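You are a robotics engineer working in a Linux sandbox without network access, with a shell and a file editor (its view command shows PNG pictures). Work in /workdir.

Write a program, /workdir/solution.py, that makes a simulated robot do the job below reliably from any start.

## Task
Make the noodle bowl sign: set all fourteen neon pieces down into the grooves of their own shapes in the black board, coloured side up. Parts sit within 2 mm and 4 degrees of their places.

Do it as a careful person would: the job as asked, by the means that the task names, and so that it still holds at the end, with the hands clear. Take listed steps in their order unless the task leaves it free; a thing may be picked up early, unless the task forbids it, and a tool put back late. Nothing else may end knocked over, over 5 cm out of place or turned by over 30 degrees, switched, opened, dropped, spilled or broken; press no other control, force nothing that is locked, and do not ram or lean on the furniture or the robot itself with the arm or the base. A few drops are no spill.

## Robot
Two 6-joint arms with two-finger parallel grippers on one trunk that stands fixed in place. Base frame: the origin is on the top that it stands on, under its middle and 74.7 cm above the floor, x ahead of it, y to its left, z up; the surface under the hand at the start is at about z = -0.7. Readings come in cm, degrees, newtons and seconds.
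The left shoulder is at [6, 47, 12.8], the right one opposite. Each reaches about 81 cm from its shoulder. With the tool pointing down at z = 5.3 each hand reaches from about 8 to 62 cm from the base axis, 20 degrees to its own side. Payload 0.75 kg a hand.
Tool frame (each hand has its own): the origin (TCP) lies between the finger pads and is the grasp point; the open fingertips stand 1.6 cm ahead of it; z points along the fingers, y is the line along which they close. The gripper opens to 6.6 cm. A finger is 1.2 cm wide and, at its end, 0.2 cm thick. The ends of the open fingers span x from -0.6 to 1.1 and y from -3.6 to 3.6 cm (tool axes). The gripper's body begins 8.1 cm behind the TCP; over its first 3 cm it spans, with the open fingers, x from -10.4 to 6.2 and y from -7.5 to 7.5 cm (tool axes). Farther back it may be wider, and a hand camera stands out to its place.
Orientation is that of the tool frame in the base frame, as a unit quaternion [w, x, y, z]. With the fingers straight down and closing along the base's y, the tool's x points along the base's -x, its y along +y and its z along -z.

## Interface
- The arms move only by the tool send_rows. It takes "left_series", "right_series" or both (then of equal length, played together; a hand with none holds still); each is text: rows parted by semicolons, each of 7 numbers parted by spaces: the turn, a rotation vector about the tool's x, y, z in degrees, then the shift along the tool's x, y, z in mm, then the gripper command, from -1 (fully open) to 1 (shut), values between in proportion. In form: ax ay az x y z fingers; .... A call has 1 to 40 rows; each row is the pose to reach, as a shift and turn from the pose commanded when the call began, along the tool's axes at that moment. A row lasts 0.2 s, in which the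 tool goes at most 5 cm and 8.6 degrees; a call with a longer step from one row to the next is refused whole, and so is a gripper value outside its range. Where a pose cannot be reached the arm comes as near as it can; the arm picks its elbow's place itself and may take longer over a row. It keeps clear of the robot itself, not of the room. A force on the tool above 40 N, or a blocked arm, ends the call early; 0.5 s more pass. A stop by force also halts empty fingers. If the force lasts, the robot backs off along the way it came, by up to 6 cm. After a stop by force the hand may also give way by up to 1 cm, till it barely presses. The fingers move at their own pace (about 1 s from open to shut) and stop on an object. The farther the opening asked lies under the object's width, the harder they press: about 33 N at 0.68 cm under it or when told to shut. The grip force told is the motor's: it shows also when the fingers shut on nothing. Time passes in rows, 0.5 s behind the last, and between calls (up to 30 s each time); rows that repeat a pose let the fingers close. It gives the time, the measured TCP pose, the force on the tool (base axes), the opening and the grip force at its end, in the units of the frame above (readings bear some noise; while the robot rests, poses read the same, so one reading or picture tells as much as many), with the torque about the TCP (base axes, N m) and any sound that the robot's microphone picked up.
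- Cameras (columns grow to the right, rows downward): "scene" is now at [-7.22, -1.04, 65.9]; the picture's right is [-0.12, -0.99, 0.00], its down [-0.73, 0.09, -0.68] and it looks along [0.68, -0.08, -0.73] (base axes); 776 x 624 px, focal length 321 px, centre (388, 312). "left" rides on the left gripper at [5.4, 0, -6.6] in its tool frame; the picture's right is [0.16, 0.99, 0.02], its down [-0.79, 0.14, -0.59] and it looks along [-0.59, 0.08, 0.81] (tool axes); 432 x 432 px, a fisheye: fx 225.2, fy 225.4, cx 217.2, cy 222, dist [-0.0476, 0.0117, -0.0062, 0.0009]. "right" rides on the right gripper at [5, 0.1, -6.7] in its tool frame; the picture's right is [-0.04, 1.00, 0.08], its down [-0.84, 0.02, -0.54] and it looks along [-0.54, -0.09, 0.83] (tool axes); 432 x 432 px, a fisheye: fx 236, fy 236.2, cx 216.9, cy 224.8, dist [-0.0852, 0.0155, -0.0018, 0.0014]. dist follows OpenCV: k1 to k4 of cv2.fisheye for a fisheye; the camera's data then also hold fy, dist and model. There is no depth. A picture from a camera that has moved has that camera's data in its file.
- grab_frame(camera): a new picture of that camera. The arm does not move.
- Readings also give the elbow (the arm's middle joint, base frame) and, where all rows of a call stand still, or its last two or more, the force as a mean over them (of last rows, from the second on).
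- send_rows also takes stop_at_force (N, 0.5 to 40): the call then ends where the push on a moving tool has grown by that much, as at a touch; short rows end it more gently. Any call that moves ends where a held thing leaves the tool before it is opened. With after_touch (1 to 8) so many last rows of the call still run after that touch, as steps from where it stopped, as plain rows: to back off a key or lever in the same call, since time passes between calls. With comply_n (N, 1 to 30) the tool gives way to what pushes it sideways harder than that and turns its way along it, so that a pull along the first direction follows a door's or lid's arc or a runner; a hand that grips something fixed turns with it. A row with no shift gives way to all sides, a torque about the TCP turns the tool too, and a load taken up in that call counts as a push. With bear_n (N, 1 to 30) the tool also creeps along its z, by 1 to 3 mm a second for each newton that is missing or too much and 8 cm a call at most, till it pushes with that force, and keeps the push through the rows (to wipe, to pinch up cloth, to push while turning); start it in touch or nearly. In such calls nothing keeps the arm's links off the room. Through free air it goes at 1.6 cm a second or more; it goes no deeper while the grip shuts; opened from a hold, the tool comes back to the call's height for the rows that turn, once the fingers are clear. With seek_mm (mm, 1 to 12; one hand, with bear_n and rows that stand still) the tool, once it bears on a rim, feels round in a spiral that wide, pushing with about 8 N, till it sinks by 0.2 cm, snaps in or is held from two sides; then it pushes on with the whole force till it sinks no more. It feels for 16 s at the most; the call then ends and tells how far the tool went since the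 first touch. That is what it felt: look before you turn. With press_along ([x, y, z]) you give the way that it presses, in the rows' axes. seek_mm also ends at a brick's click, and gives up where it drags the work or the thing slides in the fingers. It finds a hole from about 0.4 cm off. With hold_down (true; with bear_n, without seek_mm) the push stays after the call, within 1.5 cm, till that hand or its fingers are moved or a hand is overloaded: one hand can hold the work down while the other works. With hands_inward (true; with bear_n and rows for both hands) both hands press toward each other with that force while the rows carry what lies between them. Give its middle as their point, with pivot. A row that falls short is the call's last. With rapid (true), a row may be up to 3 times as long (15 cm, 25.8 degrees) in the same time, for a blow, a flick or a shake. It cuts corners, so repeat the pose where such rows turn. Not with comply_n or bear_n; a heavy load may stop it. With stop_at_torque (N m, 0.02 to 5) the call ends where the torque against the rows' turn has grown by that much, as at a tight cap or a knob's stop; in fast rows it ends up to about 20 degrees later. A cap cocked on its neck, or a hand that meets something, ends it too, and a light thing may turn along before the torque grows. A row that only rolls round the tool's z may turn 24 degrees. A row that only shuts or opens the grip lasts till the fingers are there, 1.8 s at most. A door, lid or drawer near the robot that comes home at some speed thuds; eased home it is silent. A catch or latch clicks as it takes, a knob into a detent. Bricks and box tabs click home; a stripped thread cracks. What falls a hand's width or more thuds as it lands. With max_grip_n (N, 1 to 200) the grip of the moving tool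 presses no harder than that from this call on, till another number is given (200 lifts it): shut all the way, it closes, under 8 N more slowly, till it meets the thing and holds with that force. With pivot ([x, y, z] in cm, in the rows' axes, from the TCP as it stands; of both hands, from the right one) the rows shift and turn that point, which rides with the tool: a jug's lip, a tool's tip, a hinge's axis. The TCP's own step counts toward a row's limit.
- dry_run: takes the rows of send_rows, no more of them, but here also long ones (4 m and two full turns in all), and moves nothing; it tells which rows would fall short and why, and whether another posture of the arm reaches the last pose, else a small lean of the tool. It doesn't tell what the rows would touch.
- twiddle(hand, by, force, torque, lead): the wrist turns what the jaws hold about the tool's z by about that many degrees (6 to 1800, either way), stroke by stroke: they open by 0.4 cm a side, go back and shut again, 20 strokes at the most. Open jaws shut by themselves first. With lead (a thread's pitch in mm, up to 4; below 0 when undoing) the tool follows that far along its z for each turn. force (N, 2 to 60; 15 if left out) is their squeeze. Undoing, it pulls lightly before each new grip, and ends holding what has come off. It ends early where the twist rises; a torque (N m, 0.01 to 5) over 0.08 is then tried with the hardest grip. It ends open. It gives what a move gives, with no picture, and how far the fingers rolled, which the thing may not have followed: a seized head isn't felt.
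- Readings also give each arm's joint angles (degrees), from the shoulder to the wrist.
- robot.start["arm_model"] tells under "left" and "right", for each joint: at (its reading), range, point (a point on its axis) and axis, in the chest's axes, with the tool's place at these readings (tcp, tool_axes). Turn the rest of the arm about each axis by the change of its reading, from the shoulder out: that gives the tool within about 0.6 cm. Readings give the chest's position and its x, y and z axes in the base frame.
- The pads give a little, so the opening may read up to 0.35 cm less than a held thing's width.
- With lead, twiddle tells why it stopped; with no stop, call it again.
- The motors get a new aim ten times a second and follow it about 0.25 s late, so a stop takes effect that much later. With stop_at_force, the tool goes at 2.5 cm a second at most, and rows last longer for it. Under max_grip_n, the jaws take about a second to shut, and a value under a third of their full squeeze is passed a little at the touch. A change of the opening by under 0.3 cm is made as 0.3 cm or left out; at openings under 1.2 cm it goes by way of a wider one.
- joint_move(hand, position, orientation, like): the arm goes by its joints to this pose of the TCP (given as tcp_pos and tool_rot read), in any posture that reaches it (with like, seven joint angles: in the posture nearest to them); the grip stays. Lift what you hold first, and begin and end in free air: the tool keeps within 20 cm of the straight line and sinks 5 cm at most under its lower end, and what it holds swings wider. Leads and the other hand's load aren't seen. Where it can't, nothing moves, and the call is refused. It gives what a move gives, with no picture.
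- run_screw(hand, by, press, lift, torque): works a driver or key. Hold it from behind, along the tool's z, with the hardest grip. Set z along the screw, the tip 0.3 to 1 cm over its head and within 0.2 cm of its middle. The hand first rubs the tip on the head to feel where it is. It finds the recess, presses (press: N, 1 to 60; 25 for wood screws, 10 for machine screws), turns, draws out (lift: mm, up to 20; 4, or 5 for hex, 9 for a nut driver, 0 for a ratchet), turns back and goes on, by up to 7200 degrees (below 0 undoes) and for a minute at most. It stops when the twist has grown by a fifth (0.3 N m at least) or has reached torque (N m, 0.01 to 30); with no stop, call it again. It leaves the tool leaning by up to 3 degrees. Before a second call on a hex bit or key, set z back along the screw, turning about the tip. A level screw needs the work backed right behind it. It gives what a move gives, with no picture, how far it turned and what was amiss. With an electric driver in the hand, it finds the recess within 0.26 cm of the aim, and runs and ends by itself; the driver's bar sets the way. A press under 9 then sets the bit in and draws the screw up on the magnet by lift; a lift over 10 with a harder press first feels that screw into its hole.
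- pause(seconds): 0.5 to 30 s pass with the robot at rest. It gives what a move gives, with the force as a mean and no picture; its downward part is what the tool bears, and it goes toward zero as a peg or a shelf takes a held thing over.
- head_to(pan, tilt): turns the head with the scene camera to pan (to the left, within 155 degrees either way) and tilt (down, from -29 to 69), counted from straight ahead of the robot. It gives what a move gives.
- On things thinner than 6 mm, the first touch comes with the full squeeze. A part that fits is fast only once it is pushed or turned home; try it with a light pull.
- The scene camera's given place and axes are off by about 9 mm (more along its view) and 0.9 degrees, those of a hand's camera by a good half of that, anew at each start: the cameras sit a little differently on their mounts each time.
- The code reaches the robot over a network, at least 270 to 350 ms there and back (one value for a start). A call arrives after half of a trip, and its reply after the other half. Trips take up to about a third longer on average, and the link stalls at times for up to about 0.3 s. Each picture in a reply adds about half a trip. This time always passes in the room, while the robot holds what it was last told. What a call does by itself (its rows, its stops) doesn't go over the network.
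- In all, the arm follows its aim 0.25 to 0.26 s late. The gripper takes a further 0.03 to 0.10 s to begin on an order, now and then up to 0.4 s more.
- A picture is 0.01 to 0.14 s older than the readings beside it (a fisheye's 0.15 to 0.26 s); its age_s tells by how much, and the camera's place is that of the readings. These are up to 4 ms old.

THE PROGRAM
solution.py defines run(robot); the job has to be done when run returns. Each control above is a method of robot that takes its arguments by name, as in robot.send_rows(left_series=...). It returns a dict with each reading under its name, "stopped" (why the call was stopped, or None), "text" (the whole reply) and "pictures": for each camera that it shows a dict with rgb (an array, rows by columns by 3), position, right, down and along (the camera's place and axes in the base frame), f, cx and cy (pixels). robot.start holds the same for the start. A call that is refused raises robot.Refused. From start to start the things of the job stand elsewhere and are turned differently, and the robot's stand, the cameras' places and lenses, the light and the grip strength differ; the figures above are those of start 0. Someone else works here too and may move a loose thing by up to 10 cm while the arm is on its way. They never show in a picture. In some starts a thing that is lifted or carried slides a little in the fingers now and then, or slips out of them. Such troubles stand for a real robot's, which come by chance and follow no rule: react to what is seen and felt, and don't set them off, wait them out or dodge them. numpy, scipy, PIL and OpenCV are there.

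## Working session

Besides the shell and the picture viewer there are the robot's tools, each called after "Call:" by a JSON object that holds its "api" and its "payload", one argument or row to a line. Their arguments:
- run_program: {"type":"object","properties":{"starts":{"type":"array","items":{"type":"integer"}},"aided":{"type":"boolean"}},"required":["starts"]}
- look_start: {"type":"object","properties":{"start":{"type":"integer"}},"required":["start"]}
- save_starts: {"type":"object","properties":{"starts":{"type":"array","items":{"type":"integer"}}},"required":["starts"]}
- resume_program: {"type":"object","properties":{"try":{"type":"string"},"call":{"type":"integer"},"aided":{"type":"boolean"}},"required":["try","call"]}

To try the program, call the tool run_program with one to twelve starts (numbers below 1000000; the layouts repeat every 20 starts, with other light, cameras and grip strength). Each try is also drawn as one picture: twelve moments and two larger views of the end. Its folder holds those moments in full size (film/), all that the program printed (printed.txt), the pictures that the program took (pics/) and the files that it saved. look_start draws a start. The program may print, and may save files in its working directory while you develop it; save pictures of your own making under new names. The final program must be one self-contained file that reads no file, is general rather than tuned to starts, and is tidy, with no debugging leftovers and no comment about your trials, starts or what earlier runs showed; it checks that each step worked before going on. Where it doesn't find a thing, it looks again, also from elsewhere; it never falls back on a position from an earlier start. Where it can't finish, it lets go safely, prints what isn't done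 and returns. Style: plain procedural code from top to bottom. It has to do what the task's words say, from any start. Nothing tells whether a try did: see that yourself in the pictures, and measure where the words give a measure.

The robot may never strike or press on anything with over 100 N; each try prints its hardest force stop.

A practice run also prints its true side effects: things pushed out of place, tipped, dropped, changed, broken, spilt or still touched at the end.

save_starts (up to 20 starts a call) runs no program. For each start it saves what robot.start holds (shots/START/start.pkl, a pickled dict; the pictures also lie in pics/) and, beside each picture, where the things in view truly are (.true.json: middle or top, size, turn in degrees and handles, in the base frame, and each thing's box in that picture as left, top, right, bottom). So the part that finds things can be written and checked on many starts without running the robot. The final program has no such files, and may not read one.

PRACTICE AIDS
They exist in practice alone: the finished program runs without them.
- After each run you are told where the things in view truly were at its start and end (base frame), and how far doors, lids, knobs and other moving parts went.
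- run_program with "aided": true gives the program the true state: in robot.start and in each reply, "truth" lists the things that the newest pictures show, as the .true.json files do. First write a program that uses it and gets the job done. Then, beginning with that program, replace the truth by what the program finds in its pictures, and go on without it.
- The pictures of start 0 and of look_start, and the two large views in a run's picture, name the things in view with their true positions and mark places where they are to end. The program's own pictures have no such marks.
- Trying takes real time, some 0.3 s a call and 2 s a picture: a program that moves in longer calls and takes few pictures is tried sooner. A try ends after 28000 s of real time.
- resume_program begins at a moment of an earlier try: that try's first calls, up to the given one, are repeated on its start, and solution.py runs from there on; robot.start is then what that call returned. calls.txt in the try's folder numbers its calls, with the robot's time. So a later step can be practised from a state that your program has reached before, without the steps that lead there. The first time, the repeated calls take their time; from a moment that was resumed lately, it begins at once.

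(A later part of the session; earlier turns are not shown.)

View /workdir/v/m.png

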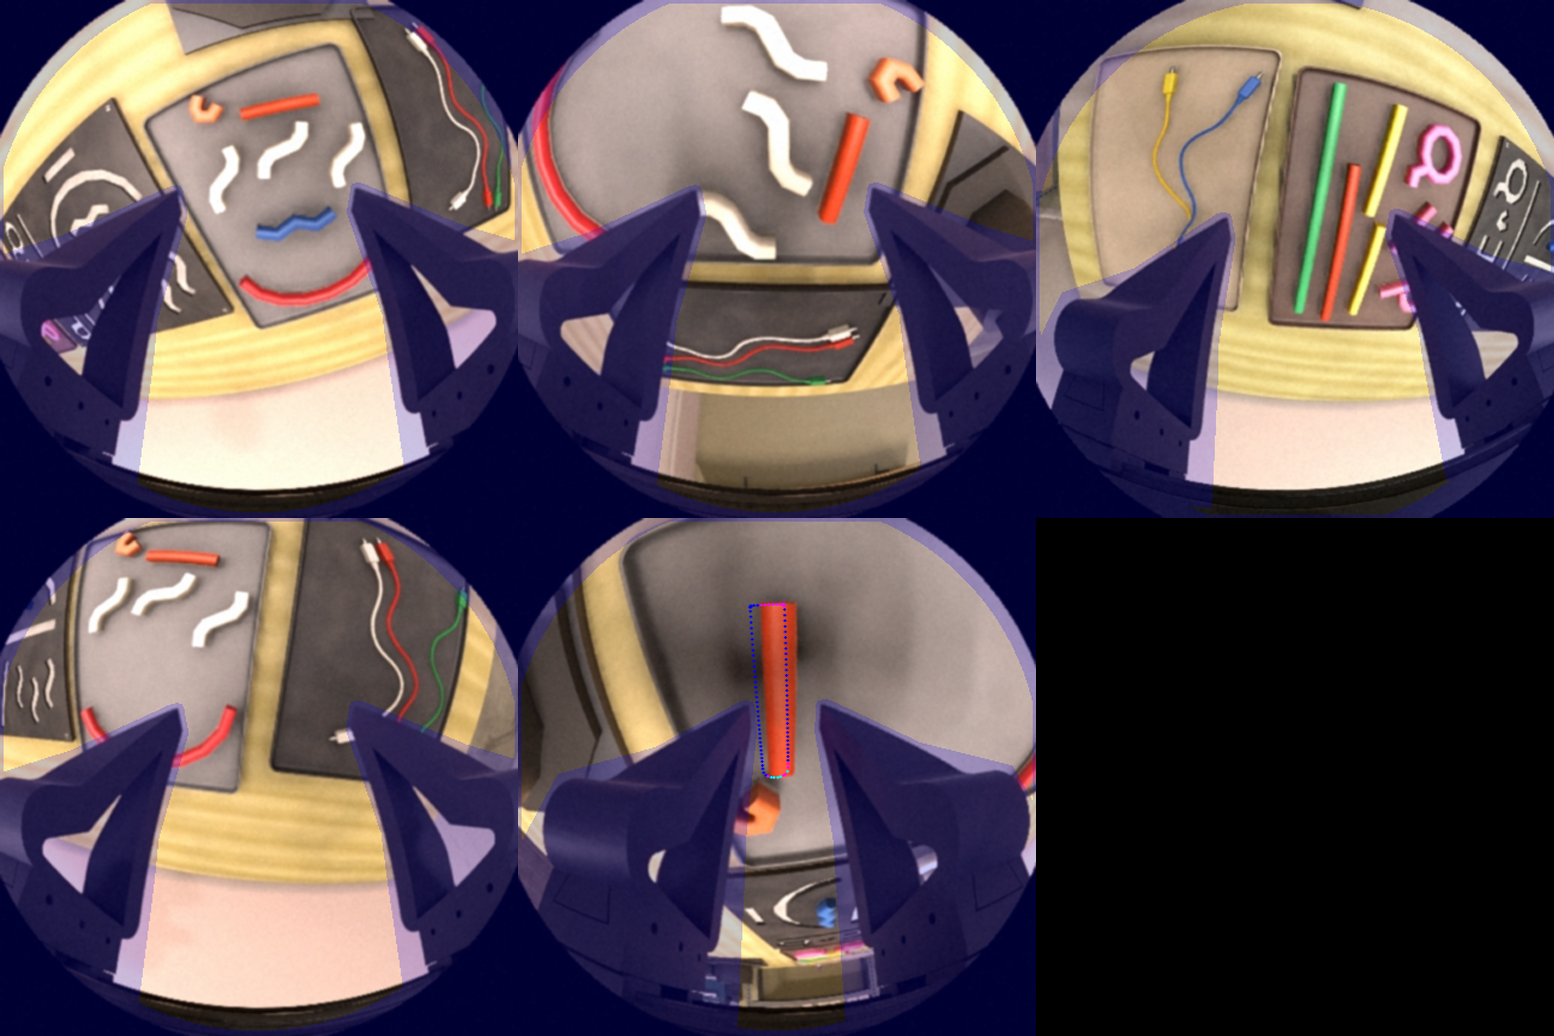

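```bash
cd /workdir && ls && wc -l src/*.py && cat src/a_geometry.py src/b_vision.py
```

```text
__pycache__
an1.py
an2.py
an3.py
an4.py
an5.py
an6.py
an_col.py
an_j.py
an_prof.py
avg.py
ba.pkl
ba.py
dev.py
devtail.py
ed.py
ev.py
exp_head.py
lib0.py
mk.sh
mkset.py
pics
poses.pkl
runs
sets
shots
show.py
solution.py
src
start0
t_board.py
t_cal.py
t_col.py
t_conf.py
t_pc.py
t_plan.py
t_search.py
v
views0.pkl
  230 src/a_geometry.py
  218 src/b_vision.py
  125 src/c_pieces.py
  251 src/d_arm.py
  118 src/e_plan.py
  127 src/f_look.py
  142 src/g_job.py
 1211 total
"""Set the fourteen neon pieces of the noodle bowl sign into their grooves.

Lengths are in cm and angles in radians. Unless told otherwise, poses are 4x4 matrices in the board's frame:
its origin is the middle of the board's top and z points up. The grooves serve as the pattern on which the
arms and cameras are calibrated, so that every later reading and picture can be given in that frame.
"""
import cv2
import numpy as np
from scipy.optimize import least_squares
from scipy.spatial import cKDTree
from scipy.spatial.transform import Rotation

DEG = np.pi / 180
inv = np.linalg.inv
norm = np.linalg.norm

# ---------------------------------------------------------------- the sign's design, at scale 1

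BOARD_HALF = np.array([19.0, 16.0])
BOARD_THICKNESS = 1.2
GROOVE_DEPTH = 0.6
GROOVE_PLAY = 0.06
HALF_WIDTH = 0.6
HEIGHT = 1.92
TRAY_FLOOR = 0.4
# The coloured part of a piece's cross-section, as (across, up); a pale strip lies below it.
PROFILE = np.array([(0.6, 0.52), (0.6, 1.41), (0.53, 1.63), (0.3, 1.85), (0.0, 1.92),
                    (-0.3, 1.85), (-0.53, 1.63), (-0.6, 1.41), (-0.6, 0.52)])


def oval(a, b, degrees, middle=(0, 0)):
    return [(middle[0] + a * np.cos(d * DEG), middle[1] + b * np.sin(d * DEG)) for d in degrees]


def bar(length):
    return [[(-length / 2, 0), (length / 2, 0)]]


# kind: (colour, whether a half turn leaves it the same, centre lines)
KINDS = {
    "bowl arc": ("red", False, [oval(9.2, 7.5, np.linspace(184, 356, 9), (0, 5))]),
    "rim bar": ("red", True, bar(20)),
    "foot bar": ("red", True, bar(7.5)),
    "long bar": ("green", True, bar(27)),
    "chopstick": ("yellow", True, bar(12.5)),
    "zigzag": ("blue", False, [[(-4.4, 0.5), (-2.2, -0.5), (0, 0.5), (2.2, -0.5), (4.4, 0.5)]]),
    "steam wave": ("white", True, [[(0, -3.4), (-0.693, -2.267), (-0.693, -1.133),
                                    (0.693, 1.133), (0.693, 2.267), (0, 3.4)]]),
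    "letter P": ("pink", False, [[(-1.5, -4.3), (-1.5, 2.9)],
                                 [(-1.5, 2.3)] + oval(1.7, 1.7, (90, 45, 0, -45, -90), (1, 0.6)) + [(-1.5, -1.1)]]),
    "letter H": ("pink", True, [[(-2, -3.6), (-2, 3.6)], [(2, -3.6), (2, 3.6)], [(-2, 0), (2, 0)]]),
    "letter O": ("pink", False, [oval(2.2, 2.9, range(0, 361, 36)), [(1.9, 1.6), (3.4, 2.1), (3.8, 3.6)]]),
    "accent hook": ("orange", False, [[(-1.4, 0.4), (-0.3, 1.0), (0.7, 0.4), (0.6, -0.6), (-0.3, -1.5)]]),
}
# (kind, x, y, turn in degrees) of each groove
GROOVES = [
    ("bowl arc", -7, -8.1, 0), ("rim bar", -7, -0.6, 0), ("foot bar", -7, -13.8, 0), ("long bar", 8, 0, 90),
    ("chopstick", -1.6, 8.6, 68), ("chopstick", 1.8, 7.8, 63), ("zigzag", -7, -5, 0),
    ("steam wave", -15.5, 7.5, 0), ("steam wave", -11.5, 9.8, 0), ("steam wave", -7.5, 7.5, 0),
    ("letter P", 13.5, 11.5, 0), ("letter H", 13.9, 1.8, 0), ("letter O", 13.7, -11.2, 0),
    ("accent hook", 13.6, -4.8, 0),
]

# ---------------------------------------------------------------- poses


def pose(rotation=None, position=(0, 0, 0)):
    result = np.eye(4)
    if rotation is not None:
        result[:3, :3] = rotation
    result[:3, 3] = position
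    return result


def spin(axis, angle):
    """Rotation matrices about the x (0), y (1) or z (2) axis, for one angle or an array of them."""
    angle = np.asarray(angle, float)
    i, j = (axis + 1) % 3, (axis + 2) % 3
    result = np.zeros(angle.shape + (3, 3))
    result[..., axis, axis] = 1
    result[..., i, i] = result[..., j, j] = np.cos(angle)
    result[..., j, i] = np.sin(angle)
    result[..., i, j] = -np.sin(angle)
    return result


def flat(x, y, z, yaw=0.0):
    return pose(spin(2, yaw), (x, y, z))


def yaw_of(where):
    return np.arctan2(where[1, 0], where[0, 0])


def lean_of(where):
    return np.arccos(np.clip(where[2, 2], -1, 1))


def raised(where, height):
    return flat(0, 0, height) @ where


def from_six(six):
    return pose(Rotation.from_rotvec(six[3:]).as_matrix(), six[:3])


def to_six(where):
    return np.concatenate([where[..., :3, 3], Rotation.from_matrix(where[..., :3, :3]).as_rotvec()], -1)


def apply(where, points):
    return np.asarray(points, float) @ where[:3, :3].T + where[:3, 3]


def unit(vectors):
    return vectors / (norm(vectors, axis=-1, keepdims=True) + 1e-12)


def at_height(points, z):
    points = np.asarray(points, float)
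    return np.concatenate([points[..., :2], np.broadcast_to(z, points.shape[:-1])[..., None]], -1)

# ---------------------------------------------------------------- models of the pieces and the board


def mitre(line):
    """A centre line's nodes, its segments' directions, the sideways offset per unit width at each node,
    and whether it is a closed ring."""
    nodes = at_height(line, 0)
    closed = norm(nodes[0] - nodes[-1]) < 1e-6
    along = unit(np.diff(nodes, axis=0))
    left = np.cross([0, 0, 1], along)
    before = np.vstack([left[-1 if closed else 0], left])
    after = np.vstack([left, left[0 if closed else -1]])
    return nodes, along, (before + after) / (1 + (before * after).sum(1))[:, None], closed


def spread(a, b, step, margin=0.0):
    """Points about a step apart between a and b, keeping a margin from both."""
    length = norm(b - a)
    margin = min(margin, length / 2)
    count = max(1, round((length - 2 * margin) / step))
    return a + np.outer(margin + (np.arange(count) + 0.5) / count * (length - 2 * margin), (b - a) / length)


def split_blocks(rings):
    """Short convex blocks that fill the space between successive cross-sections."""
    blocks = []
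    for a, b in zip(rings, rings[1:]):
        cuts = np.linspace(a, b, 2 + int(norm(b[0] - a[0]) / 1.5))
        blocks += [np.vstack(pair) for pair in zip(cuts, cuts[1:])]
    return blocks


def build_shape(kind, scale):
    """Samples of a piece: its edges with the normals of both faces, its blocks, spine and sole."""
    colour, half_turn, lines = KINDS[kind]
    edges, blocks, spine, sole = [], [], [], []
    profile = PROFILE.copy()
    if colour == "white":
        profile[[0, -1], 1] = 0
    slope = np.roll(profile, -1, axis=0) - profile
    for line in lines:
        nodes, along, offset, closed = mitre(line)
        rings = at_height(nodes[:, None] + offset[:, None] * profile[None, :, :1], profile[:, 1])
        faces = unit(at_height(np.cross([0, 0, 1], along)[:, None] * slope[None, :, 1:], -slope[:, 0]))
        first = faces[-1] if closed else np.tile(-along[0], (len(profile), 1))
        bands = [first, *faces, np.tile(along[-1], (len(profile), 1))]
        for k in range(len(profile)):
            for i in range(len(along)):
                for point in spread(rings[i, k], rings[i + 1, k], 0.22, 0.04):
                    edges.append((point * scale, along[i], faces[i, k - 1], faces[i, k]))
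            for i in range(len(nodes) - closed):
                a, b = rings[i, k], rings[i, (k + 1) % len(profile)]
                for point in spread(a, b, 0.14, 0.03):
                    edges.append((point * scale, unit(b - a), bands[i][k], bands[i + 1][k]))
        blocks += split_blocks(rings)
        for i in range(len(along)):
            spine += list(spread(nodes[i], nodes[i + 1], 0.25))
            corners = at_height([rings[i, 0], rings[i + 1, 0], rings[i + 1, -1], rings[i, -1]], 0)
            for a, b in zip(corners, np.roll(corners, -1, axis=0)):
                sole += [a, *spread(a, b, 0.3)]
    spine = np.array(spine) * scale
    return {"kind": kind, "colour": colour, "half_turn": half_turn, "straight": len(lines) == 1 and len(lines[0]) == 2,
            "scale": scale, "edges": np.array(edges), "blocks": np.array(blocks) * scale, "spine": spine,
            "sole": np.array(sole) * scale, "radius": norm(sole, axis=1).max() * scale}


def within(quads, points):
    """Which points lie in any of these anticlockwise quadrilaterals."""
    result = np.zeros(len(points), bool)
    for quad in quads:
        side = np.roll(quad, -1, axis=0) - quad
        to = points[:, None, :2] - quad[:, :2]
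        result |= (side[:, 0] * to[..., 1] - side[:, 1] * to[..., 0] >= -1e-9).all(1)
    return result


def build_board(scale):
    """Samples (point, direction) of the grooves' walls and the board's rim, each with its dark side to the right."""
    quads, edges, owners = [], [], []
    for index, (kind, x, y, turn) in enumerate(GROOVES):
        for line in KINDS[kind][2]:
            nodes, along, offset, closed = mitre(apply(flat(x, y, 0, turn * DEG), at_height(line, 0)))
            if not closed:
                nodes[0] -= GROOVE_PLAY * along[0]
                nodes[-1] += GROOVE_PLAY * along[-1]
            left, right = (nodes + side * (HALF_WIDTH + GROOVE_PLAY) * offset for side in (1, -1))
            for i in range(len(along)):
                quads.append([right[i], right[i + 1], left[i + 1], left[i]])
                for a, b in zip(quads[-1], np.roll(quads[-1], -1, axis=0)):
                    edges += [(point, unit(b - a)) for point in spread(a, b, 0.3, 0.1)]
        owners += [index] * (len(edges) - len(owners))
    corners = at_height(BOARD_HALF * [(-1, 1), (1, 1), (1, -1), (-1, -1)], 0)
    for a, b in zip(corners, np.roll(corners, -1, axis=0)):
        edges += [(point, unit(b - a)) for point in spread(a, b, 0.8, 0.5)]
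    owners += [-1] * (len(edges) - len(owners))
    quads, edges = np.array(quads), np.array(edges)
    beyond = edges[:, 0] + 0.05 * np.cross(edges[:, 1], [0, 0, 1])
    real = ~within(quads, beyond + 0.12 * edges[:, 1]) & ~within(quads, beyond - 0.12 * edges[:, 1])
    blocks = [block for quad in quads for block in split_blocks([quad[[0, 3]], quad[[1, 2]]])]
    return {"scale": scale, "quads": quads * scale, "blocks": np.array(blocks) * scale,
            "points": edges[real, 0] * scale, "along": edges[real, 1], "owner": np.array(owners)[real]}


def seat_of(index, scale):
    """The pose of a piece that lies in this groove."""
    _, x, y, turn = GROOVES[index]
    return flat(x * scale, y * scale, -GROOVE_DEPTH * scale, turn * DEG)

# ---------------------------------------------------------------- pictures


def make_view(picture):
    """A picture made ready for measuring; "told" is the camera's pose as the robot gives it."""
    axes = np.array([picture["right"], picture["down"], picture["along"]], float).T
    told = pose(Rotation.from_matrix(axes).as_matrix(), picture["position"])
    rgb = cv2.GaussianBlur(np.asarray(picture["rgb"], np.float32), (0, 0), 0.7)
    free = np.zeros(rgb.shape[:2], np.uint8)
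    free[3:-3, 3:-3] = 1
    if picture.get("dist") is not None:
        rows, columns = np.indices(free.shape)
        free[np.hypot(columns - picture["cx"], rows - picture["cy"]) > 0.512 * len(free)] = 0
    return {"rgb": rgb, "grey": rgb.mean(2), "free": free, "told": told, "pose": told, "dist": picture.get("dist"),
            "focal": np.array([picture["f"], picture.get("fy", picture["f"])]),
            "centre": np.array([picture["cx"], picture["cy"]]), "maps": {}}


def project(view, points):
    """Pixels of points given in the camera's own frame."""
    across, depth = points[..., :2], points[..., 2:]
    if view["dist"] is None:
        return view["centre"] + view["focal"] * across / np.maximum(depth, 1.0)
    radius = norm(across, axis=-1, keepdims=True) + 1e-9
    angle = np.arctan2(radius, depth)
    square = np.minimum(angle, 1.3) ** 2
    k1, k2, k3, k4 = view["dist"]
    bent = angle * (1 + square * (k1 + square * (k2 + square * (k3 + square * k4))))
    return view["centre"] + view["focal"] * across / radius * bent


def pixels_of(view, points):
    return project(view, apply(inv(view["pose"]), points))


def sample(image, pixels, how=cv2.INTER_LINEAR):
    """The image's values at an array of pixels; zero outside the image."""
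    grid = np.asarray(pixels, np.float32)
    if grid.size == 0:
        return np.zeros(grid.shape[:-1] + image.shape[2:], image.dtype)
    values = cv2.remap(image, grid.reshape(len(grid), -1, 2), None, how)
    return values.reshape(grid.shape[:-1] + image.shape[2:])


def is_set(mask, pixels):
    return sample(mask, pixels, cv2.INTER_NEAREST) > 0


def fill_hulls(size, groups):
    mask = np.zeros(size, np.uint8)
    for group in np.round(np.clip(groups, -5000, 5000) * 8).astype(np.int32):
        cv2.fillConvexPoly(mask, cv2.convexHull(group), 1, shift=3)
    return mask


def grow(mask, pixels):
    return cv2.dilate(mask, cv2.getStructuringElement(cv2.MORPH_ELLIPSE, (2 * pixels + 1, 2 * pixels + 1)))


def silhouette(view, blocks, where):
    return fill_hulls(view["free"].shape, pixels_of(view, apply(where, blocks)))


def without(view, things, margin=3):
    """The same view with these (blocks, pose) pairs blanked out."""
    hidden = np.zeros_like(view["free"])
    for blocks, where in things:
        hidden |= silhouette(view, blocks, where)
    return dict(view, free=view["free"] & (1 - grow(hidden, margin)))


def plan_pixels(view, low, high, z, step):
    """The pixel of each cell of a level grid; x runs along its columns and y along its rows."""
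    grid = np.stack(np.meshgrid(np.arange(low[0], high[0], step), np.arange(low[1], high[1], step)), -1)
    return pixels_of(view, at_height(grid, z))

# ---------------------------------------------------------------- fitting outlines to pictures


def project_edges(view, where, points, along, outward):
    """Pixels and outward picture normals of edge samples, and how far they move along those normals
    per cm of the samples' own movement."""
    to_camera = inv(view["pose"]) @ where
    local = apply(to_camera, points)
    pixels = project(view, local)
    slopes = np.stack([project(view, local + 0.01 * axis) - pixels for axis in to_camera[:3, :3].T], -1) / 0.01
    normals = unit(np.einsum("nij,nj->ni", slopes, along)[:, ::-1] * [1, -1])
    gain = np.einsum("ni,nij->nj", normals, slopes)
    sign = np.sign((gain * outward).sum(1))[:, None]
    return pixels, normals * sign, gain * sign


def cross_cuts(image, pixels, normals, reach):
    """The image along each normal in half-pixel steps, to 2.5 pixels beyond the reach."""
    steps = np.arange(-reach - 2.5, reach + 2.6, 0.5)
    return sample(image, pixels[:, None] + normals[:, None] * steps[:, None], cv2.INTER_CUBIC)


def locate_steps(slope, merit, reach, least):
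    """Offset of the most telling peak of the slope in each cut; NaN where none reaches the least merit."""
    steps = np.arange(-reach, reach + 0.1, 0.5)
    before, here, after = slope[:, :-2], slope[:, 1:-1], slope[:, 2:]
    merit = merit[:, 1:-1] * ((here >= before) & (here >= after))
    best = np.arange(len(slope)), (merit * (1 - 0.6 * (steps / reach) ** 2)).argmax(1)
    bend = np.minimum(before[best] - 2 * here[best] + after[best], -1e-6)
    return np.where(merit[best] > least, steps[best[1]] + 0.25 * (before[best] - after[best]) / bend, np.nan)


def fit_pose(start, measure, sigma, reaches, pivot=(0, 0, 0), guess=None):
    """Move a model from its start pose till its edges lie on those that measure(pose, reach) finds.

    sigma is the expected shift and turn about the pivot, in the model's own axes."""
    about = pose(position=pivot)
    where = start if guess is None else guess
    prior = np.diag(1 / np.square(sigma))
    for reach in reaches:
        points, gain, offsets = measure(where, reach)
        seen = np.isfinite(offsets)
        rows, found = np.hstack([gain, np.cross(points - pivot, gain)])[seen], offsets[seen]
        so_far = to_six(inv(start @ about) @ where @ about)
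        step = np.zeros(6)
        for width in np.linspace(0.6, 0.2, 4) * reach:
            weights = 1 / (1 + ((found - rows @ step) / width) ** 2) ** 2 / (0.5 * reach) ** 2
            certainty = (rows.T * weights) @ rows
            step = np.linalg.solve(certainty + prior, rows.T @ (weights * found) - prior @ so_far)
        where = where @ about @ from_six(step) @ inv(about)
    hits = int((abs(found - rows @ step) < 0.8).sum())
    return {"pose": where, "hits": hits, "share": hits / max(len(offsets), 1), "certainty": certainty,
            "doubt": np.sqrt(np.diag(inv(certainty + prior))), "moved": so_far + step}

# ---------------------------------------------------------------- the board in pictures


def visible_board_edges(board, camera):
    """The borders of the pale groove floors from this camera position: a near wall's top or a far wall's foot."""
    points, along, rim = board["points"], board["along"], board["owner"] < 0
    outward = np.cross(along, [0, 0, 1])
    depth = GROOVE_DEPTH * board["scale"]
    far = ((camera - points) * outward).sum(1) < 0
    shift = (camera - points) * depth / camera[2] * np.where(far, 1, -1)[:, None]
    seen = np.where(rim, ~far, within(board["quads"], points - 0.35 * outward + shift))
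    return at_height(points, -depth * far)[seen], along[seen], outward[seen]


def measure_board(view, edges, where, reach):
    points, along, outward = edges
    pixels, normals, gain = project_edges(view, where, points, along, outward)
    usable = is_set(view["free"], pixels) & ((gain * outward).sum(1) > (2 if view["dist"] is None else 4))
    cuts = cross_cuts(view["grey"], pixels[usable], normals[usable], reach)
    drop = cuts[:, 3:-5] - cuts[:, 5:-3]
    return points[usable], gain[usable], locate_steps(drop, drop, reach, 3.5)


def fit_camera(view, board, sigma, reaches):
    """The fit of the board's edges in a view, with the camera pose that it implies."""
    edges = visible_board_edges(board, view["pose"][:3, 3])
    fit = fit_pose(np.eye(4), lambda where, reach: measure_board(view, edges, where, reach),
                   np.repeat(sigma, 3), reaches, view["pose"][:3, 3])
    fit["camera"] = inv(fit["pose"]) @ view["pose"]
    return fit


def match_board(view, low, high, yaws, scales):
    """Where the groove pattern best matches the view, laid out flat at z = 0: (score, pose, scale), best first."""
    step = 0.4
    pixels = plan_pixels(view, low, high, -0.3, step)
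    pale = np.log(sample(view["rgb"].min(2), pixels) + 25)
    ridges = np.minimum(cv2.morphologyEx(pale, cv2.MORPH_TOPHAT, np.ones((7, 7), np.uint8)), 0.5)
    ridges = cv2.GaussianBlur(ridges * is_set(view["free"], pixels), (0, 0), 1.0)
    quads, half, matches = build_board(1.0)["quads"], 66, []
    for scale in scales:
        for yaw in yaws:
            drawn = apply(flat(0, 0, 0, yaw), quads * scale)[..., :2] / step + half
            pattern = fill_hulls((2 * half + 1, 2 * half + 1), drawn).astype(np.float32)
            pattern -= cv2.GaussianBlur(pattern, (0, 0), 4)
            _, score, _, cell = cv2.minMaxLoc(cv2.matchTemplate(ridges, pattern / norm(pattern), cv2.TM_CCORR))
            matches.append((score, flat(*(low + (np.array(cell) + half) * step), 0, yaw), scale))
    return sorted(matches, key=lambda match: -match[0])


def settle_camera(view, board, camera):
    """The fit of a camera from a rough pose, or None if the board's edges do not bear it out."""
    wide = (5, 4, 3) if view["dist"] is None else (14, 14, 12, 10, 8, 6)
    for reaches in (wide, wide[-2:] + (3, 2, 2)):
        fit = fit_camera(dict(view, pose=camera), board, (3, 8 * DEG), reaches)
        camera = fit["camera"]
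    return fit if fit["hits"] > 150 and fit["share"] > 0.6 else None


def find_board(view):
    """The scene camera's fit over the board, at scale 1, or None."""
    matches = match_board(view, np.array([-5, -55]), (90, 55), np.arange(0, 360, 4) * DEG, (0.92, 1.0, 1.08))
    for _, where, scale in matches[:4]:
        camera = inv(where) @ view["told"]
        fit = settle_camera(view, build_board(1.0), pose(camera[:3, :3], camera[:3, 3] / scale))
        if fit:
            return fit
    return None


def find_hand_camera(view, board):
    """The fit of a hand camera whose pose may be many degrees off, or None."""
    fit = settle_camera(view, board, view["pose"])
    leans = sorted(((a, b) for a in (0, -5, 5) for b in (0, -5, 5)), key=norm)
    while not fit and leans:
        lean = Rotation.from_rotvec([*leans.pop(0), 0], degrees=True).as_matrix()
        camera = pose(lean @ view["pose"][:3, :3], view["pose"][:3, 3])
        matches = match_board(dict(view, pose=camera), np.array([-33, -33]), (33, 33),
                              np.arange(-10, 11, 2.5) * DEG, [board["scale"]])
        fit = settle_camera(view, board, inv(matches[0][1]) @ camera)
    return fit


def groove_colour(view, board):
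    """The colour of the grey groove floors, which gives a camera's colour cast."""
    pixels = pixels_of(view, at_height(board["blocks"].mean(1), -0.3))
    return np.median(sample(view["rgb"], pixels[is_set(view["free"], pixels)]), axis=0)
```

```bash
cd /workdir && cat src/c_pieces.py src/d_arm.py
```

```text
# ---------------------------------------------------------------- the pieces in pictures

# colour: (hue, its tolerance, least saturation)
COLOURS = {"red": (4, 19, 0.32), "orange": (25, 18, 0.32), "yellow": (55, 22, 0.28),
           "green": (135, 45, 0.2), "blue": (220, 30, 0.28), "pink": (-47, 46, 0.15)}


def ramp(values, middle, width):
    return np.clip((values - middle) / width + 0.5, 0, 1)


def balance(rgb, white):
    """Pixels freed of the camera's colour cast, so that the groove floors read 1 and burnt-out spots stay white."""
    return np.stack([np.interp(rgb[..., k], (0, min(white[k], 245), 255), (0, 1, 280 / white.min()))
                     for k in range(3)], -1).astype(np.float32)


def likeness(balanced, colour):
    """How well white-balanced pixels could be of this colour in some light, from 0 to 1."""
    hue, saturation, value = cv2.split(cv2.cvtColor(np.maximum(balanced, 1e-3), cv2.COLOR_RGB2HSV))
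    if colour == "white":
        return ramp(saturation, 0.25, -0.1) * ramp(value, 0.4, 0.2)
    middle, tolerance, palest = COLOURS[colour]
    return (ramp(abs((hue - middle + 180) % 360 - 180), tolerance, -8) * ramp(saturation, palest, 0.12)
            * ramp(value, 0.18, 0.1))


def purity(balanced, colour):
    """What sets a piece off from its surroundings, whatever the light: its depth of colour, or its whiteness."""
    if colour == "white":
        return 0.5 * np.log(np.maximum(balanced.min(-1), 0) + 0.1)
    tint = balanced @ np.cos((COLOURS[colour][0] - np.array([0, 120, 240], np.float32)) * DEG)
    return tint / (balanced.max(-1) + 0.2)


def measure_piece(view, shape, where, reach):
    points, along, face, other = shape["edges"].transpose(1, 0, 2)
    sight = (inv(where) @ view["pose"])[:3, 3] - points
    outline = (sight * face).sum(1) * (sight * other).sum(1) < 0
    pixels, normals, gain = project_edges(view, where, points[outline], along[outline], (face + other)[outline])
    usable = is_set(view["free"], pixels) & ~is_set(silhouette(view, shape["blocks"], where), pixels + 2.5 * normals)
    if not usable.any():
        return np.zeros((0, 3)), np.zeros((0, 3)), np.zeros(0)
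    cuts = balance(cross_cuts(view["rgb"], pixels[usable], normals[usable], reach), view["white"])
    pure, like = purity(cuts, shape["colour"]), likeness(cuts, shape["colour"])
    change = cuts[:, 3:-5] - cuts[:, 5:-3]
    if shape["colour"] == "white":
        slope = change[..., 2]
    else:
        slope, pure = change.std(2), pure * (0.6 + 0.4 * like)
    merit = (pure[:, 2:-6] - pure[:, 6:-2]) * np.maximum(like[:, :-8], like[:, 2:-6])
    return points[outline][usable], gain[usable], locate_steps(slope, merit, reach, 0.025)


def fit_piece(views, shape, start, sigma, reaches, pivot=(0, 0, 0), guess=None):
    def measure(where, reach):
        return [np.concatenate(part) for part in zip(*(measure_piece(view, shape, where, reach) for view in views))]
    return fit_pose(start, measure, sigma, reaches, pivot, guess)


def colour_map(view, colour):
    """For every pixel, how much it looks like a narrow thing of this colour."""
    if colour not in view["maps"]:
        balanced = balance(view["rgb"], view["white"])
        size = 2 * int(1.3 * view["focal"][0] / max(view["pose"][2, 3] - 1, 6)) + 1
        ridges = cv2.morphologyEx(purity(balanced, colour), cv2.MORPH_TOPHAT, np.ones((size, size), np.uint8))
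        view["maps"][colour] = likeness(balanced, colour) * ramp(ridges, 0.14, 0.18)
    return view["maps"][colour]


def judge(view, shape, where):
    """How much of a piece at this pose would be in view, and how much of that shows its colour."""
    pixels = pixels_of(view, apply(where, at_height(shape["spine"], 1.35 * shape["scale"])))
    seen = is_set(view["free"], pixels)
    if not seen.any():
        return 0.0, 0.0
    return seen.mean(), (sample(colour_map(view, shape["colour"]), pixels[seen]) > 0.3).mean()


def on_board(points, scale, margin=0.0):
    return (abs(np.asarray(points)[..., :2]) < BOARD_HALF * scale - margin).all(-1)


def level_at(points, scale):
    """The height at which loose pieces rest: the board's top or a tray's floor."""
    return np.where(on_board(points, scale), 0, TRAY_FLOOR - BOARD_THICKNESS * scale)


def match_piece(view, shape, middle, span):
    """Likely resting poses of a piece within a span of some point, best first."""
    step, scale = 0.3, shape["scale"]
    half = int(shape["radius"] / step) + 5
    ticks = np.arange(-span, span, step)
    grid = np.stack(np.meshgrid(middle[0] + ticks, middle[1] + ticks), -1)
    pixels = pixels_of(view, at_height(grid, level_at(grid, scale) + 1.3 * scale))
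    like = sample(colour_map(view, shape["colour"]), pixels)
    evidence = ((like - 0.3) * is_set(view["free"], pixels)).astype(np.float32)
    evidence = cv2.copyMakeBorder(evidence, half, half, half, half, cv2.BORDER_CONSTANT)
    full_turn, matches = np.pi * (1 if shape["half_turn"] else 2), []
    for yaw in np.arange(0, full_turn, min(0.6 / shape["radius"], 10 * DEG)):
        drawn = apply(flat(0, 0, 0, yaw), shape["blocks"])[..., :2] / step + half
        body = fill_hulls((2 * half + 1, 2 * half + 1), drawn)
        pattern = (1.5 * body - 0.5 * grow(body, 3)).astype(np.float32) / body.sum()
        _, score, _, cell = cv2.minMaxLoc(cv2.matchTemplate(evidence, pattern.astype(np.float32), cv2.TM_CCORR))
        spot = grid[cell[1], cell[0]]
        matches.append((score, flat(*spot, level_at(spot, scale), yaw)))
    return [where for score, where in sorted(matches, key=lambda match: -match[0])[:4] if score > 0.25]


def confirm_piece(view, shape, where):
    """The fit of a resting piece near this pose, or None if the picture does not bear it out."""
    reaches = (3, 3, 2, 2) if view["dist"] is None else (10, 8, 6, 4, 3, 2, 2)
    sigma = (0.6, 0.6, 0.05 if view["dist"] is None else 0.25, 2 * DEG, 2 * DEG, 8 * DEG)
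    fit = fit_piece([view], shape, where, sigma, reaches)
    fit["seen"], fit["filled"] = judge(view, shape, fit["pose"])
    enough = 0.45 if shape["colour"] == "white" else 0.65
    return fit if fit["seen"] > 0.4 and fit["filled"] > 0.85 and fit["share"] > enough else None


def find_piece(view, shape, middle, span):
    """The best fit of a piece within a span of some point, or None."""
    fits = [confirm_piece(view, shape, where) for where in match_piece(view, shape, middle, span)]
    return max((fit for fit in fits if fit and fit["seen"] > 0.7), key=lambda fit: fit["share"] * fit["seen"],
               default=None)

# ---------------------------------------------------------------- the arms' geometry

UPPER_ARM = np.array([5.96, 0, 30.0])
FOREARM = 30.0
HAND_LENGTH = 19.97
ELBOW_SET = np.arctan2(UPPER_ARM[0], UPPER_ARM[2])
JOINT_LOW = np.array([-120, -85, 25, -120, 15, -166]) * DEG
JOINT_HIGH = np.array([120, 66, 170, 120, 118, 166]) * DEG
WIDE_OPEN = 6.6
# How far each joint gives per N cm.
GIVE = 1 / np.array([10000, 30000, 38000, 3000, 14000, 3000])
# Expected errors of an arm's model: its base, its joints' zeros, its camera's mount, the droop of its wrist.
MODEL_SIGMA = np.array([2.0] * 3 + [3 * DEG] * 3 + [2 * DEG] * 3 + [6 * DEG] * 3
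                       + [0.5] * 3 + [1 * DEG] * 3 + [0.4 * DEG])


def shoulder_of(side):
    return np.array([6, -47 * side, 12.8])


def forward(side, joints):
    """Tool poses in the base frame for joint angles; side is -1 for the left arm and 1 for the right."""
    waist, lift, elbow, roll, bend, twist = np.moveaxis(joints, -1, 0)
    upper = spin(2, side * waist) @ spin(1, lift)
    fore = upper @ spin(1, elbow)
    result = np.tile(np.eye(4), waist.shape + (1, 1))
    result[..., :3, :3] = fore @ spin(2, side * roll) @ spin(1, bend) @ spin(2, side * twist)
    result[..., :3, 3] = shoulder_of(side) + upper @ UPPER_ARM + FOREARM * fore[..., 2] + HAND_LENGTH * result[..., :3, 2]
    return result


def backward(side, tool):
    """Joint angles for tool poses in the base frame; beyond its reach the arm is stretched out."""
    wrist = tool[..., :3, 3] - HAND_LENGTH * tool[..., :3, 2] - shoulder_of(side)
    upper = norm(UPPER_ARM)
    crook = np.arccos(np.clip(((wrist ** 2).sum(-1) - upper ** 2 - FOREARM ** 2) / (2 * upper * FOREARM), -1, 1))
    waist = np.arctan2(wrist[..., 1], wrist[..., 0])
    slant = (np.arctan2(norm(wrist[..., :2], axis=-1), wrist[..., 2])
             - np.arctan2(FOREARM * np.sin(crook), upper + FOREARM * np.cos(crook)))
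    hand = np.swapaxes(spin(2, waist) @ spin(1, slant + crook), -1, -2) @ tool[..., :3, :3]
    return np.stack([side * waist, slant - ELBOW_SET, crook + ELBOW_SET,
                     side * np.arctan2(hand[..., 1, 2], hand[..., 0, 2]), np.arccos(np.clip(hand[..., 2, 2], -1, 1)),
                     side * np.arctan2(hand[..., 2, 1], -hand[..., 2, 0])], -1)


def tool_at(arm, joints):
    """Where the tool truly is at these joint readings."""
    true = joints + arm["model"][6:12]
    true[..., 4] += arm["model"][18] * np.sin(joints[..., [1, 2, 4]].sum(-1))
    return arm["base"] @ from_six(arm["model"][:6]) @ forward(arm["side"], true)


def joints_for(arm, tool):
    """The joint readings at which the tool truly has this pose."""
    joints = backward(arm["side"], inv(arm["base"] @ from_six(arm["model"][:6])) @ tool) - arm["model"][6:12]
    joints[..., 4] -= arm["model"][18] * np.sin(joints[..., [1, 2, 4]].sum(-1))
    return joints


def tool_of(arm):
    return tool_at(arm, arm["joints"])


def mount_of(arm):
    return from_six(arm["model"][12:18]) @ arm["mount"]


def slack_of(joints):
    """How far the joints are from the nearest of their limits."""
    return np.minimum(joints - JOINT_LOW, JOINT_HIGH - joints).min(-1)


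def lags_at(joints):
    """How far each joint droops from its command under the arm's weight, and how far friction lets it trail."""
    upper, fore, hand = np.sin([joints[1] + ELBOW_SET, joints[1] + joints[2], joints[1] + joints[2] + joints[4]])
    droop = [0, 0.79 * upper + 0.75 * fore + 0.22 * hand, 0.55 * fore + 0.16 * hand, 0, 0.4 * hand, 0]
    return np.array(droop) * DEG, np.array([0.22, 0.49 + 0.42 * max(upper, 0), 0.45, 0.18, 0.12, 0.4]) * DEG


def pointing_down(position, yaw, tilt=0.0):
    """A tool pose whose camera side faces the given way; a positive tilt raises the camera."""
    return pose(spin(2, yaw) @ spin(0, np.pi) @ spin(1, tilt), position)


def finger_blocks(width):
    """The fingers as they show in pictures: convex blocks in the tool's frame."""
    sections = [(1.5, -0.15, 0.9, 0.2), (-3.0, -0.75, 2.1, 1.4), (-4.2, -1.2, 2.4, 3.3), (-8.0, -1.5, 2.6, 3.3)]
    rings = [[(x, width / 2 + y, z) for x in (back, front) for y in (0, thick)] for z, back, front, thick in sections]
    blocks = np.array([a + b for a, b in zip(rings, rings[1:])])
    return np.vstack([blocks, blocks * [1, -1, 1]])

# ---------------------------------------------------------------- moving


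def told_tool(reply, hand):
    w, x, y, z = reply[hand + "_tool_rot"]
    return pose(Rotation.from_quat([x, y, z, w]).as_matrix(), reply[hand + "_tcp_pos"])


def take_readings(arm, reply):
    arm["joints"] = backward(arm["side"], told_tool(reply, arm["hand"]))
    arm["width"] = reply[arm["hand"] + "_gripper_width"]


def make_arm(robot, hand):
    tool = told_tool(robot.start, hand)
    arm = {"robot": robot, "hand": hand, "side": 1 if hand == "right" else -1, "base": np.eye(4),
           "model": np.zeros(len(MODEL_SIGMA)), "mount": inv(tool) @ make_view(robot.start["pictures"][hand])["told"],
           "command": tool, "adrift": True, "lead": np.zeros(6), "opening": WIDE_OPEN, "sightings": [], "white": None}
    take_readings(arm, robot.start)
    return arm


def restate_command(arm):
    """Rows count from the commanded pose. After a stop that is only roughly known, so it is set anew in free air."""
    if arm["adrift"]:
        x, y, z, w = Rotation.from_matrix(arm["command"][:3, :3]).as_quat().tolist()
        take_readings(arm, arm["robot"].joint_move(
            hand=arm["hand"], position=arm["command"][:3, 3].tolist(), orientation=[w, x, y, z],
            like=np.insert(arm["joints"] / DEG, 2, 0).tolist()))
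        arm["adrift"] = False


def send(arm, commands, openings=None, **options):
    """Play these joint commands, one a row. Tells whether they ran to their end."""
    poses = forward(arm["side"], np.array(commands))
    openings = np.broadcast_to(arm["opening"] if openings is None else openings, len(poses))
    for first in range(0, len(poses), 40):
        part = slice(first, first + 40)
        six = to_six(inv(arm["command"]) @ poses[part])
        rows = np.column_stack([six[:, 3:] / DEG, six[:, :3] * 10, 1 - 2 * openings[part] / WIDE_OPEN])
        series = ";".join(" ".join(f"{value:.3f}" for value in row) for row in rows)
        reply = arm["robot"].send_rows(**{arm["hand"] + "_series": series}, **options)
        take_readings(arm, reply)
        arm["command"], arm["opening"] = poses[part][-1], openings[part][-1]
        if reply["stopped"] or "bear_n" in options:
            arm["command"] = forward(arm["side"], arm["joints"] - lags_at(arm["joints"])[0])
            arm["adrift"], arm["lead"] = True, np.zeros(6)
            return False
    return True


def between(start, end, step):
    """Poses from start (left out) to end, at most a step and a matching turn apart."""
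    turn = to_six(inv(start) @ end)[3:]
    count = 1 + int(max(norm(end[:3, 3] - start[:3, 3]) / step, norm(turn) / (5 * DEG)))
    return [pose(start[:3, :3] @ Rotation.from_rotvec(turn * share).as_matrix(),
                 start[:3, 3] + share * (end[:3, 3] - start[:3, 3])) for share in np.arange(1, count + 1) / count]


def follow(arm, path, openings=None, pushes=0.0, **options):
    """Move the tool through these true poses, leading each joint by its droop, by most of its friction
    and by what it gives under a downward push in N."""
    commands, before = [], arm["joints"]
    for joints, push in zip(joints_for(arm, np.array(path)), np.broadcast_to(pushes, len(path))):
        levers = (forward(arm["side"], joints)[2, 3] - forward(arm["side"], joints + 1e-4 * np.eye(6))[:, 2, 3]) / 1e-4
        droop, friction = lags_at(joints)
        arm["lead"] = 0.8 * friction * np.clip((joints - before) / (0.03 * DEG), -1, 1)
        commands.append(joints - droop + arm["lead"] + push * levers * GIVE)
        before = joints
    return send(arm, commands, openings, **options)


def miss_of(arm, target, radius=5.0):
    """How far points within a radius of the tool are from where the target would have them."""
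    six = to_six(inv(target) @ tool_of(arm))
    return max(norm(six[:3]), radius * norm(six[3:]))


def settle(arm, target, tolerance, tries=5):
    """Nudge the joints through their friction till the tool is within the tolerance of the target."""
    wanted = joints_for(arm, target)
    droop, friction = lags_at(wanted)
    for _ in range(tries):
        if miss_of(arm, target) < tolerance:
            return True
        error = wanted - arm["joints"]
        lead = np.where(error * arm["lead"] > 0, arm["lead"] + 0.8 * error, 0.8 * friction * np.sign(error))
        lead = np.clip(lead, -friction - 0.6 * DEG, friction + 0.6 * DEG)
        arm["lead"] = lead * (abs(error) * (50, 50, 35, 20, 20, 5) > tolerance / 3)
        if not send(arm, [wanted - droop + arm["lead"]] * 2):
            return False
    return miss_of(arm, target) < tolerance


def within_reach(arm, target):
    """The target, drawn toward the shoulder as far as the arm needs and kept inside the joints' limits."""
    inward = 0.5 * unit(at_height(apply(arm["base"], shoulder_of(arm["side"])) - target[:3, 3], 0))
    joints = joints_for(arm, np.array([pose(position=k * inward) @ target for k in range(80)]))
    return tool_at(arm, np.clip(joints[np.argmax(joints[:, 2] > JOINT_LOW[2])], JOINT_LOW, JOINT_HIGH))


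def go_straight(arm, target, step, opening=None):
    done = follow(arm, between(tool_of(arm), target, step), opening)
    if done:
        restate_command(arm)
    return done


def travel(arm, target, opening=WIDE_OPEN):
    """Take the empty hand to a pose above the work, by a way that stays well over the pieces."""
    start, target = tool_of(arm), within_reach(arm, target)
    up, over = (within_reach(arm, raised(end, max(0, 10 - end[2, 3]))) for end in (start, target))
    first, last = joints_for(arm, up), joints_for(arm, over)
    fine = tool_at(arm, np.linspace(first, last, 21))
    pace = 20 * to_six(inv(fine[:-1]) @ fine[1:])
    count = 2 + int(max(norm(pace[:, :3], axis=1).max() / 3, norm(pace[:, 3:], axis=1).max() / (6 * DEG)))
    rise = between(start, up, 2)
    rest = [*tool_at(arm, np.linspace(first, last, count)[1:]), *between(over, target, 2)]
    done = follow(arm, rise + rest, [arm["opening"]] * len(rise) + [opening] * len(rest))
    if done:
        restate_command(arm)
    return done

# ---------------------------------------------------------------- calibration


def hand_view(arm):
    """A new picture of this arm's camera, posed by the arm's model, with the fingers blanked out."""
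    view = make_view(arm["robot"].grab_frame(camera=arm["hand"])["pictures"][arm["hand"]])
    arm["joints"] = backward(arm["side"], view["told"] @ inv(arm["mount"]))
    view.update(pose=tool_of(arm) @ mount_of(arm), joints=arm["joints"], white=arm["white"])
    return without(view, [(finger_blocks(arm["width"]), tool_of(arm))], 4 if len(arm["sightings"]) > 5 else 16)


def note_sighting(arm, view, fit, scale):
    """Keep a camera pose that was measured on the board, at scale 1, with weights for how well it is known."""
    spread_of_fit = inv(fit["certainty"] + np.eye(6)) + np.diag(np.repeat([0.03, 0.1 * DEG], 3) ** 2)
    camera = pose(fit["camera"][:3, :3], fit["camera"][:3, 3] / scale)
    arm["sightings"].append((view["joints"], camera, np.linalg.cholesky(inv(spread_of_fit)).T))


def solve_models(arms, scale, scale_sigma):
    """Fit the arms' models to all their sightings. Returns the board's scale."""
    arms = [arm for arm in arms if arm["sightings"]]
    data = [[np.array(part) for part in zip(*arm["sightings"])] for arm in arms]

    def errors(unknowns):
        parts = []
        for arm, (joints, seen, weights), model in zip(arms, data, unknowns[1:].reshape(len(arms), -1)):
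            arm["model"] = model * MODEL_SIGMA
            cameras = tool_at(arm, joints) @ mount_of(arm)
            shifts = cameras[:, :3, 3] - seen[:, :3, 3] * (scale + unknowns[0] * scale_sigma)
            turns = Rotation.from_matrix(cameras[:, :3, :3] @ seen[:, :3, :3].transpose(0, 2, 1)).as_rotvec()
            parts.append(3 * np.arcsinh(np.einsum("nij,nj->ni", weights, np.hstack([shifts, turns])).ravel() / 3))
        return np.concatenate([unknowns, *parts])

    best = least_squares(errors, np.concatenate([[0], *(arm["model"] / MODEL_SIGMA for arm in arms)]), method="lm").x
    errors(best)
    return scale + best[0] * scale_sigma
```

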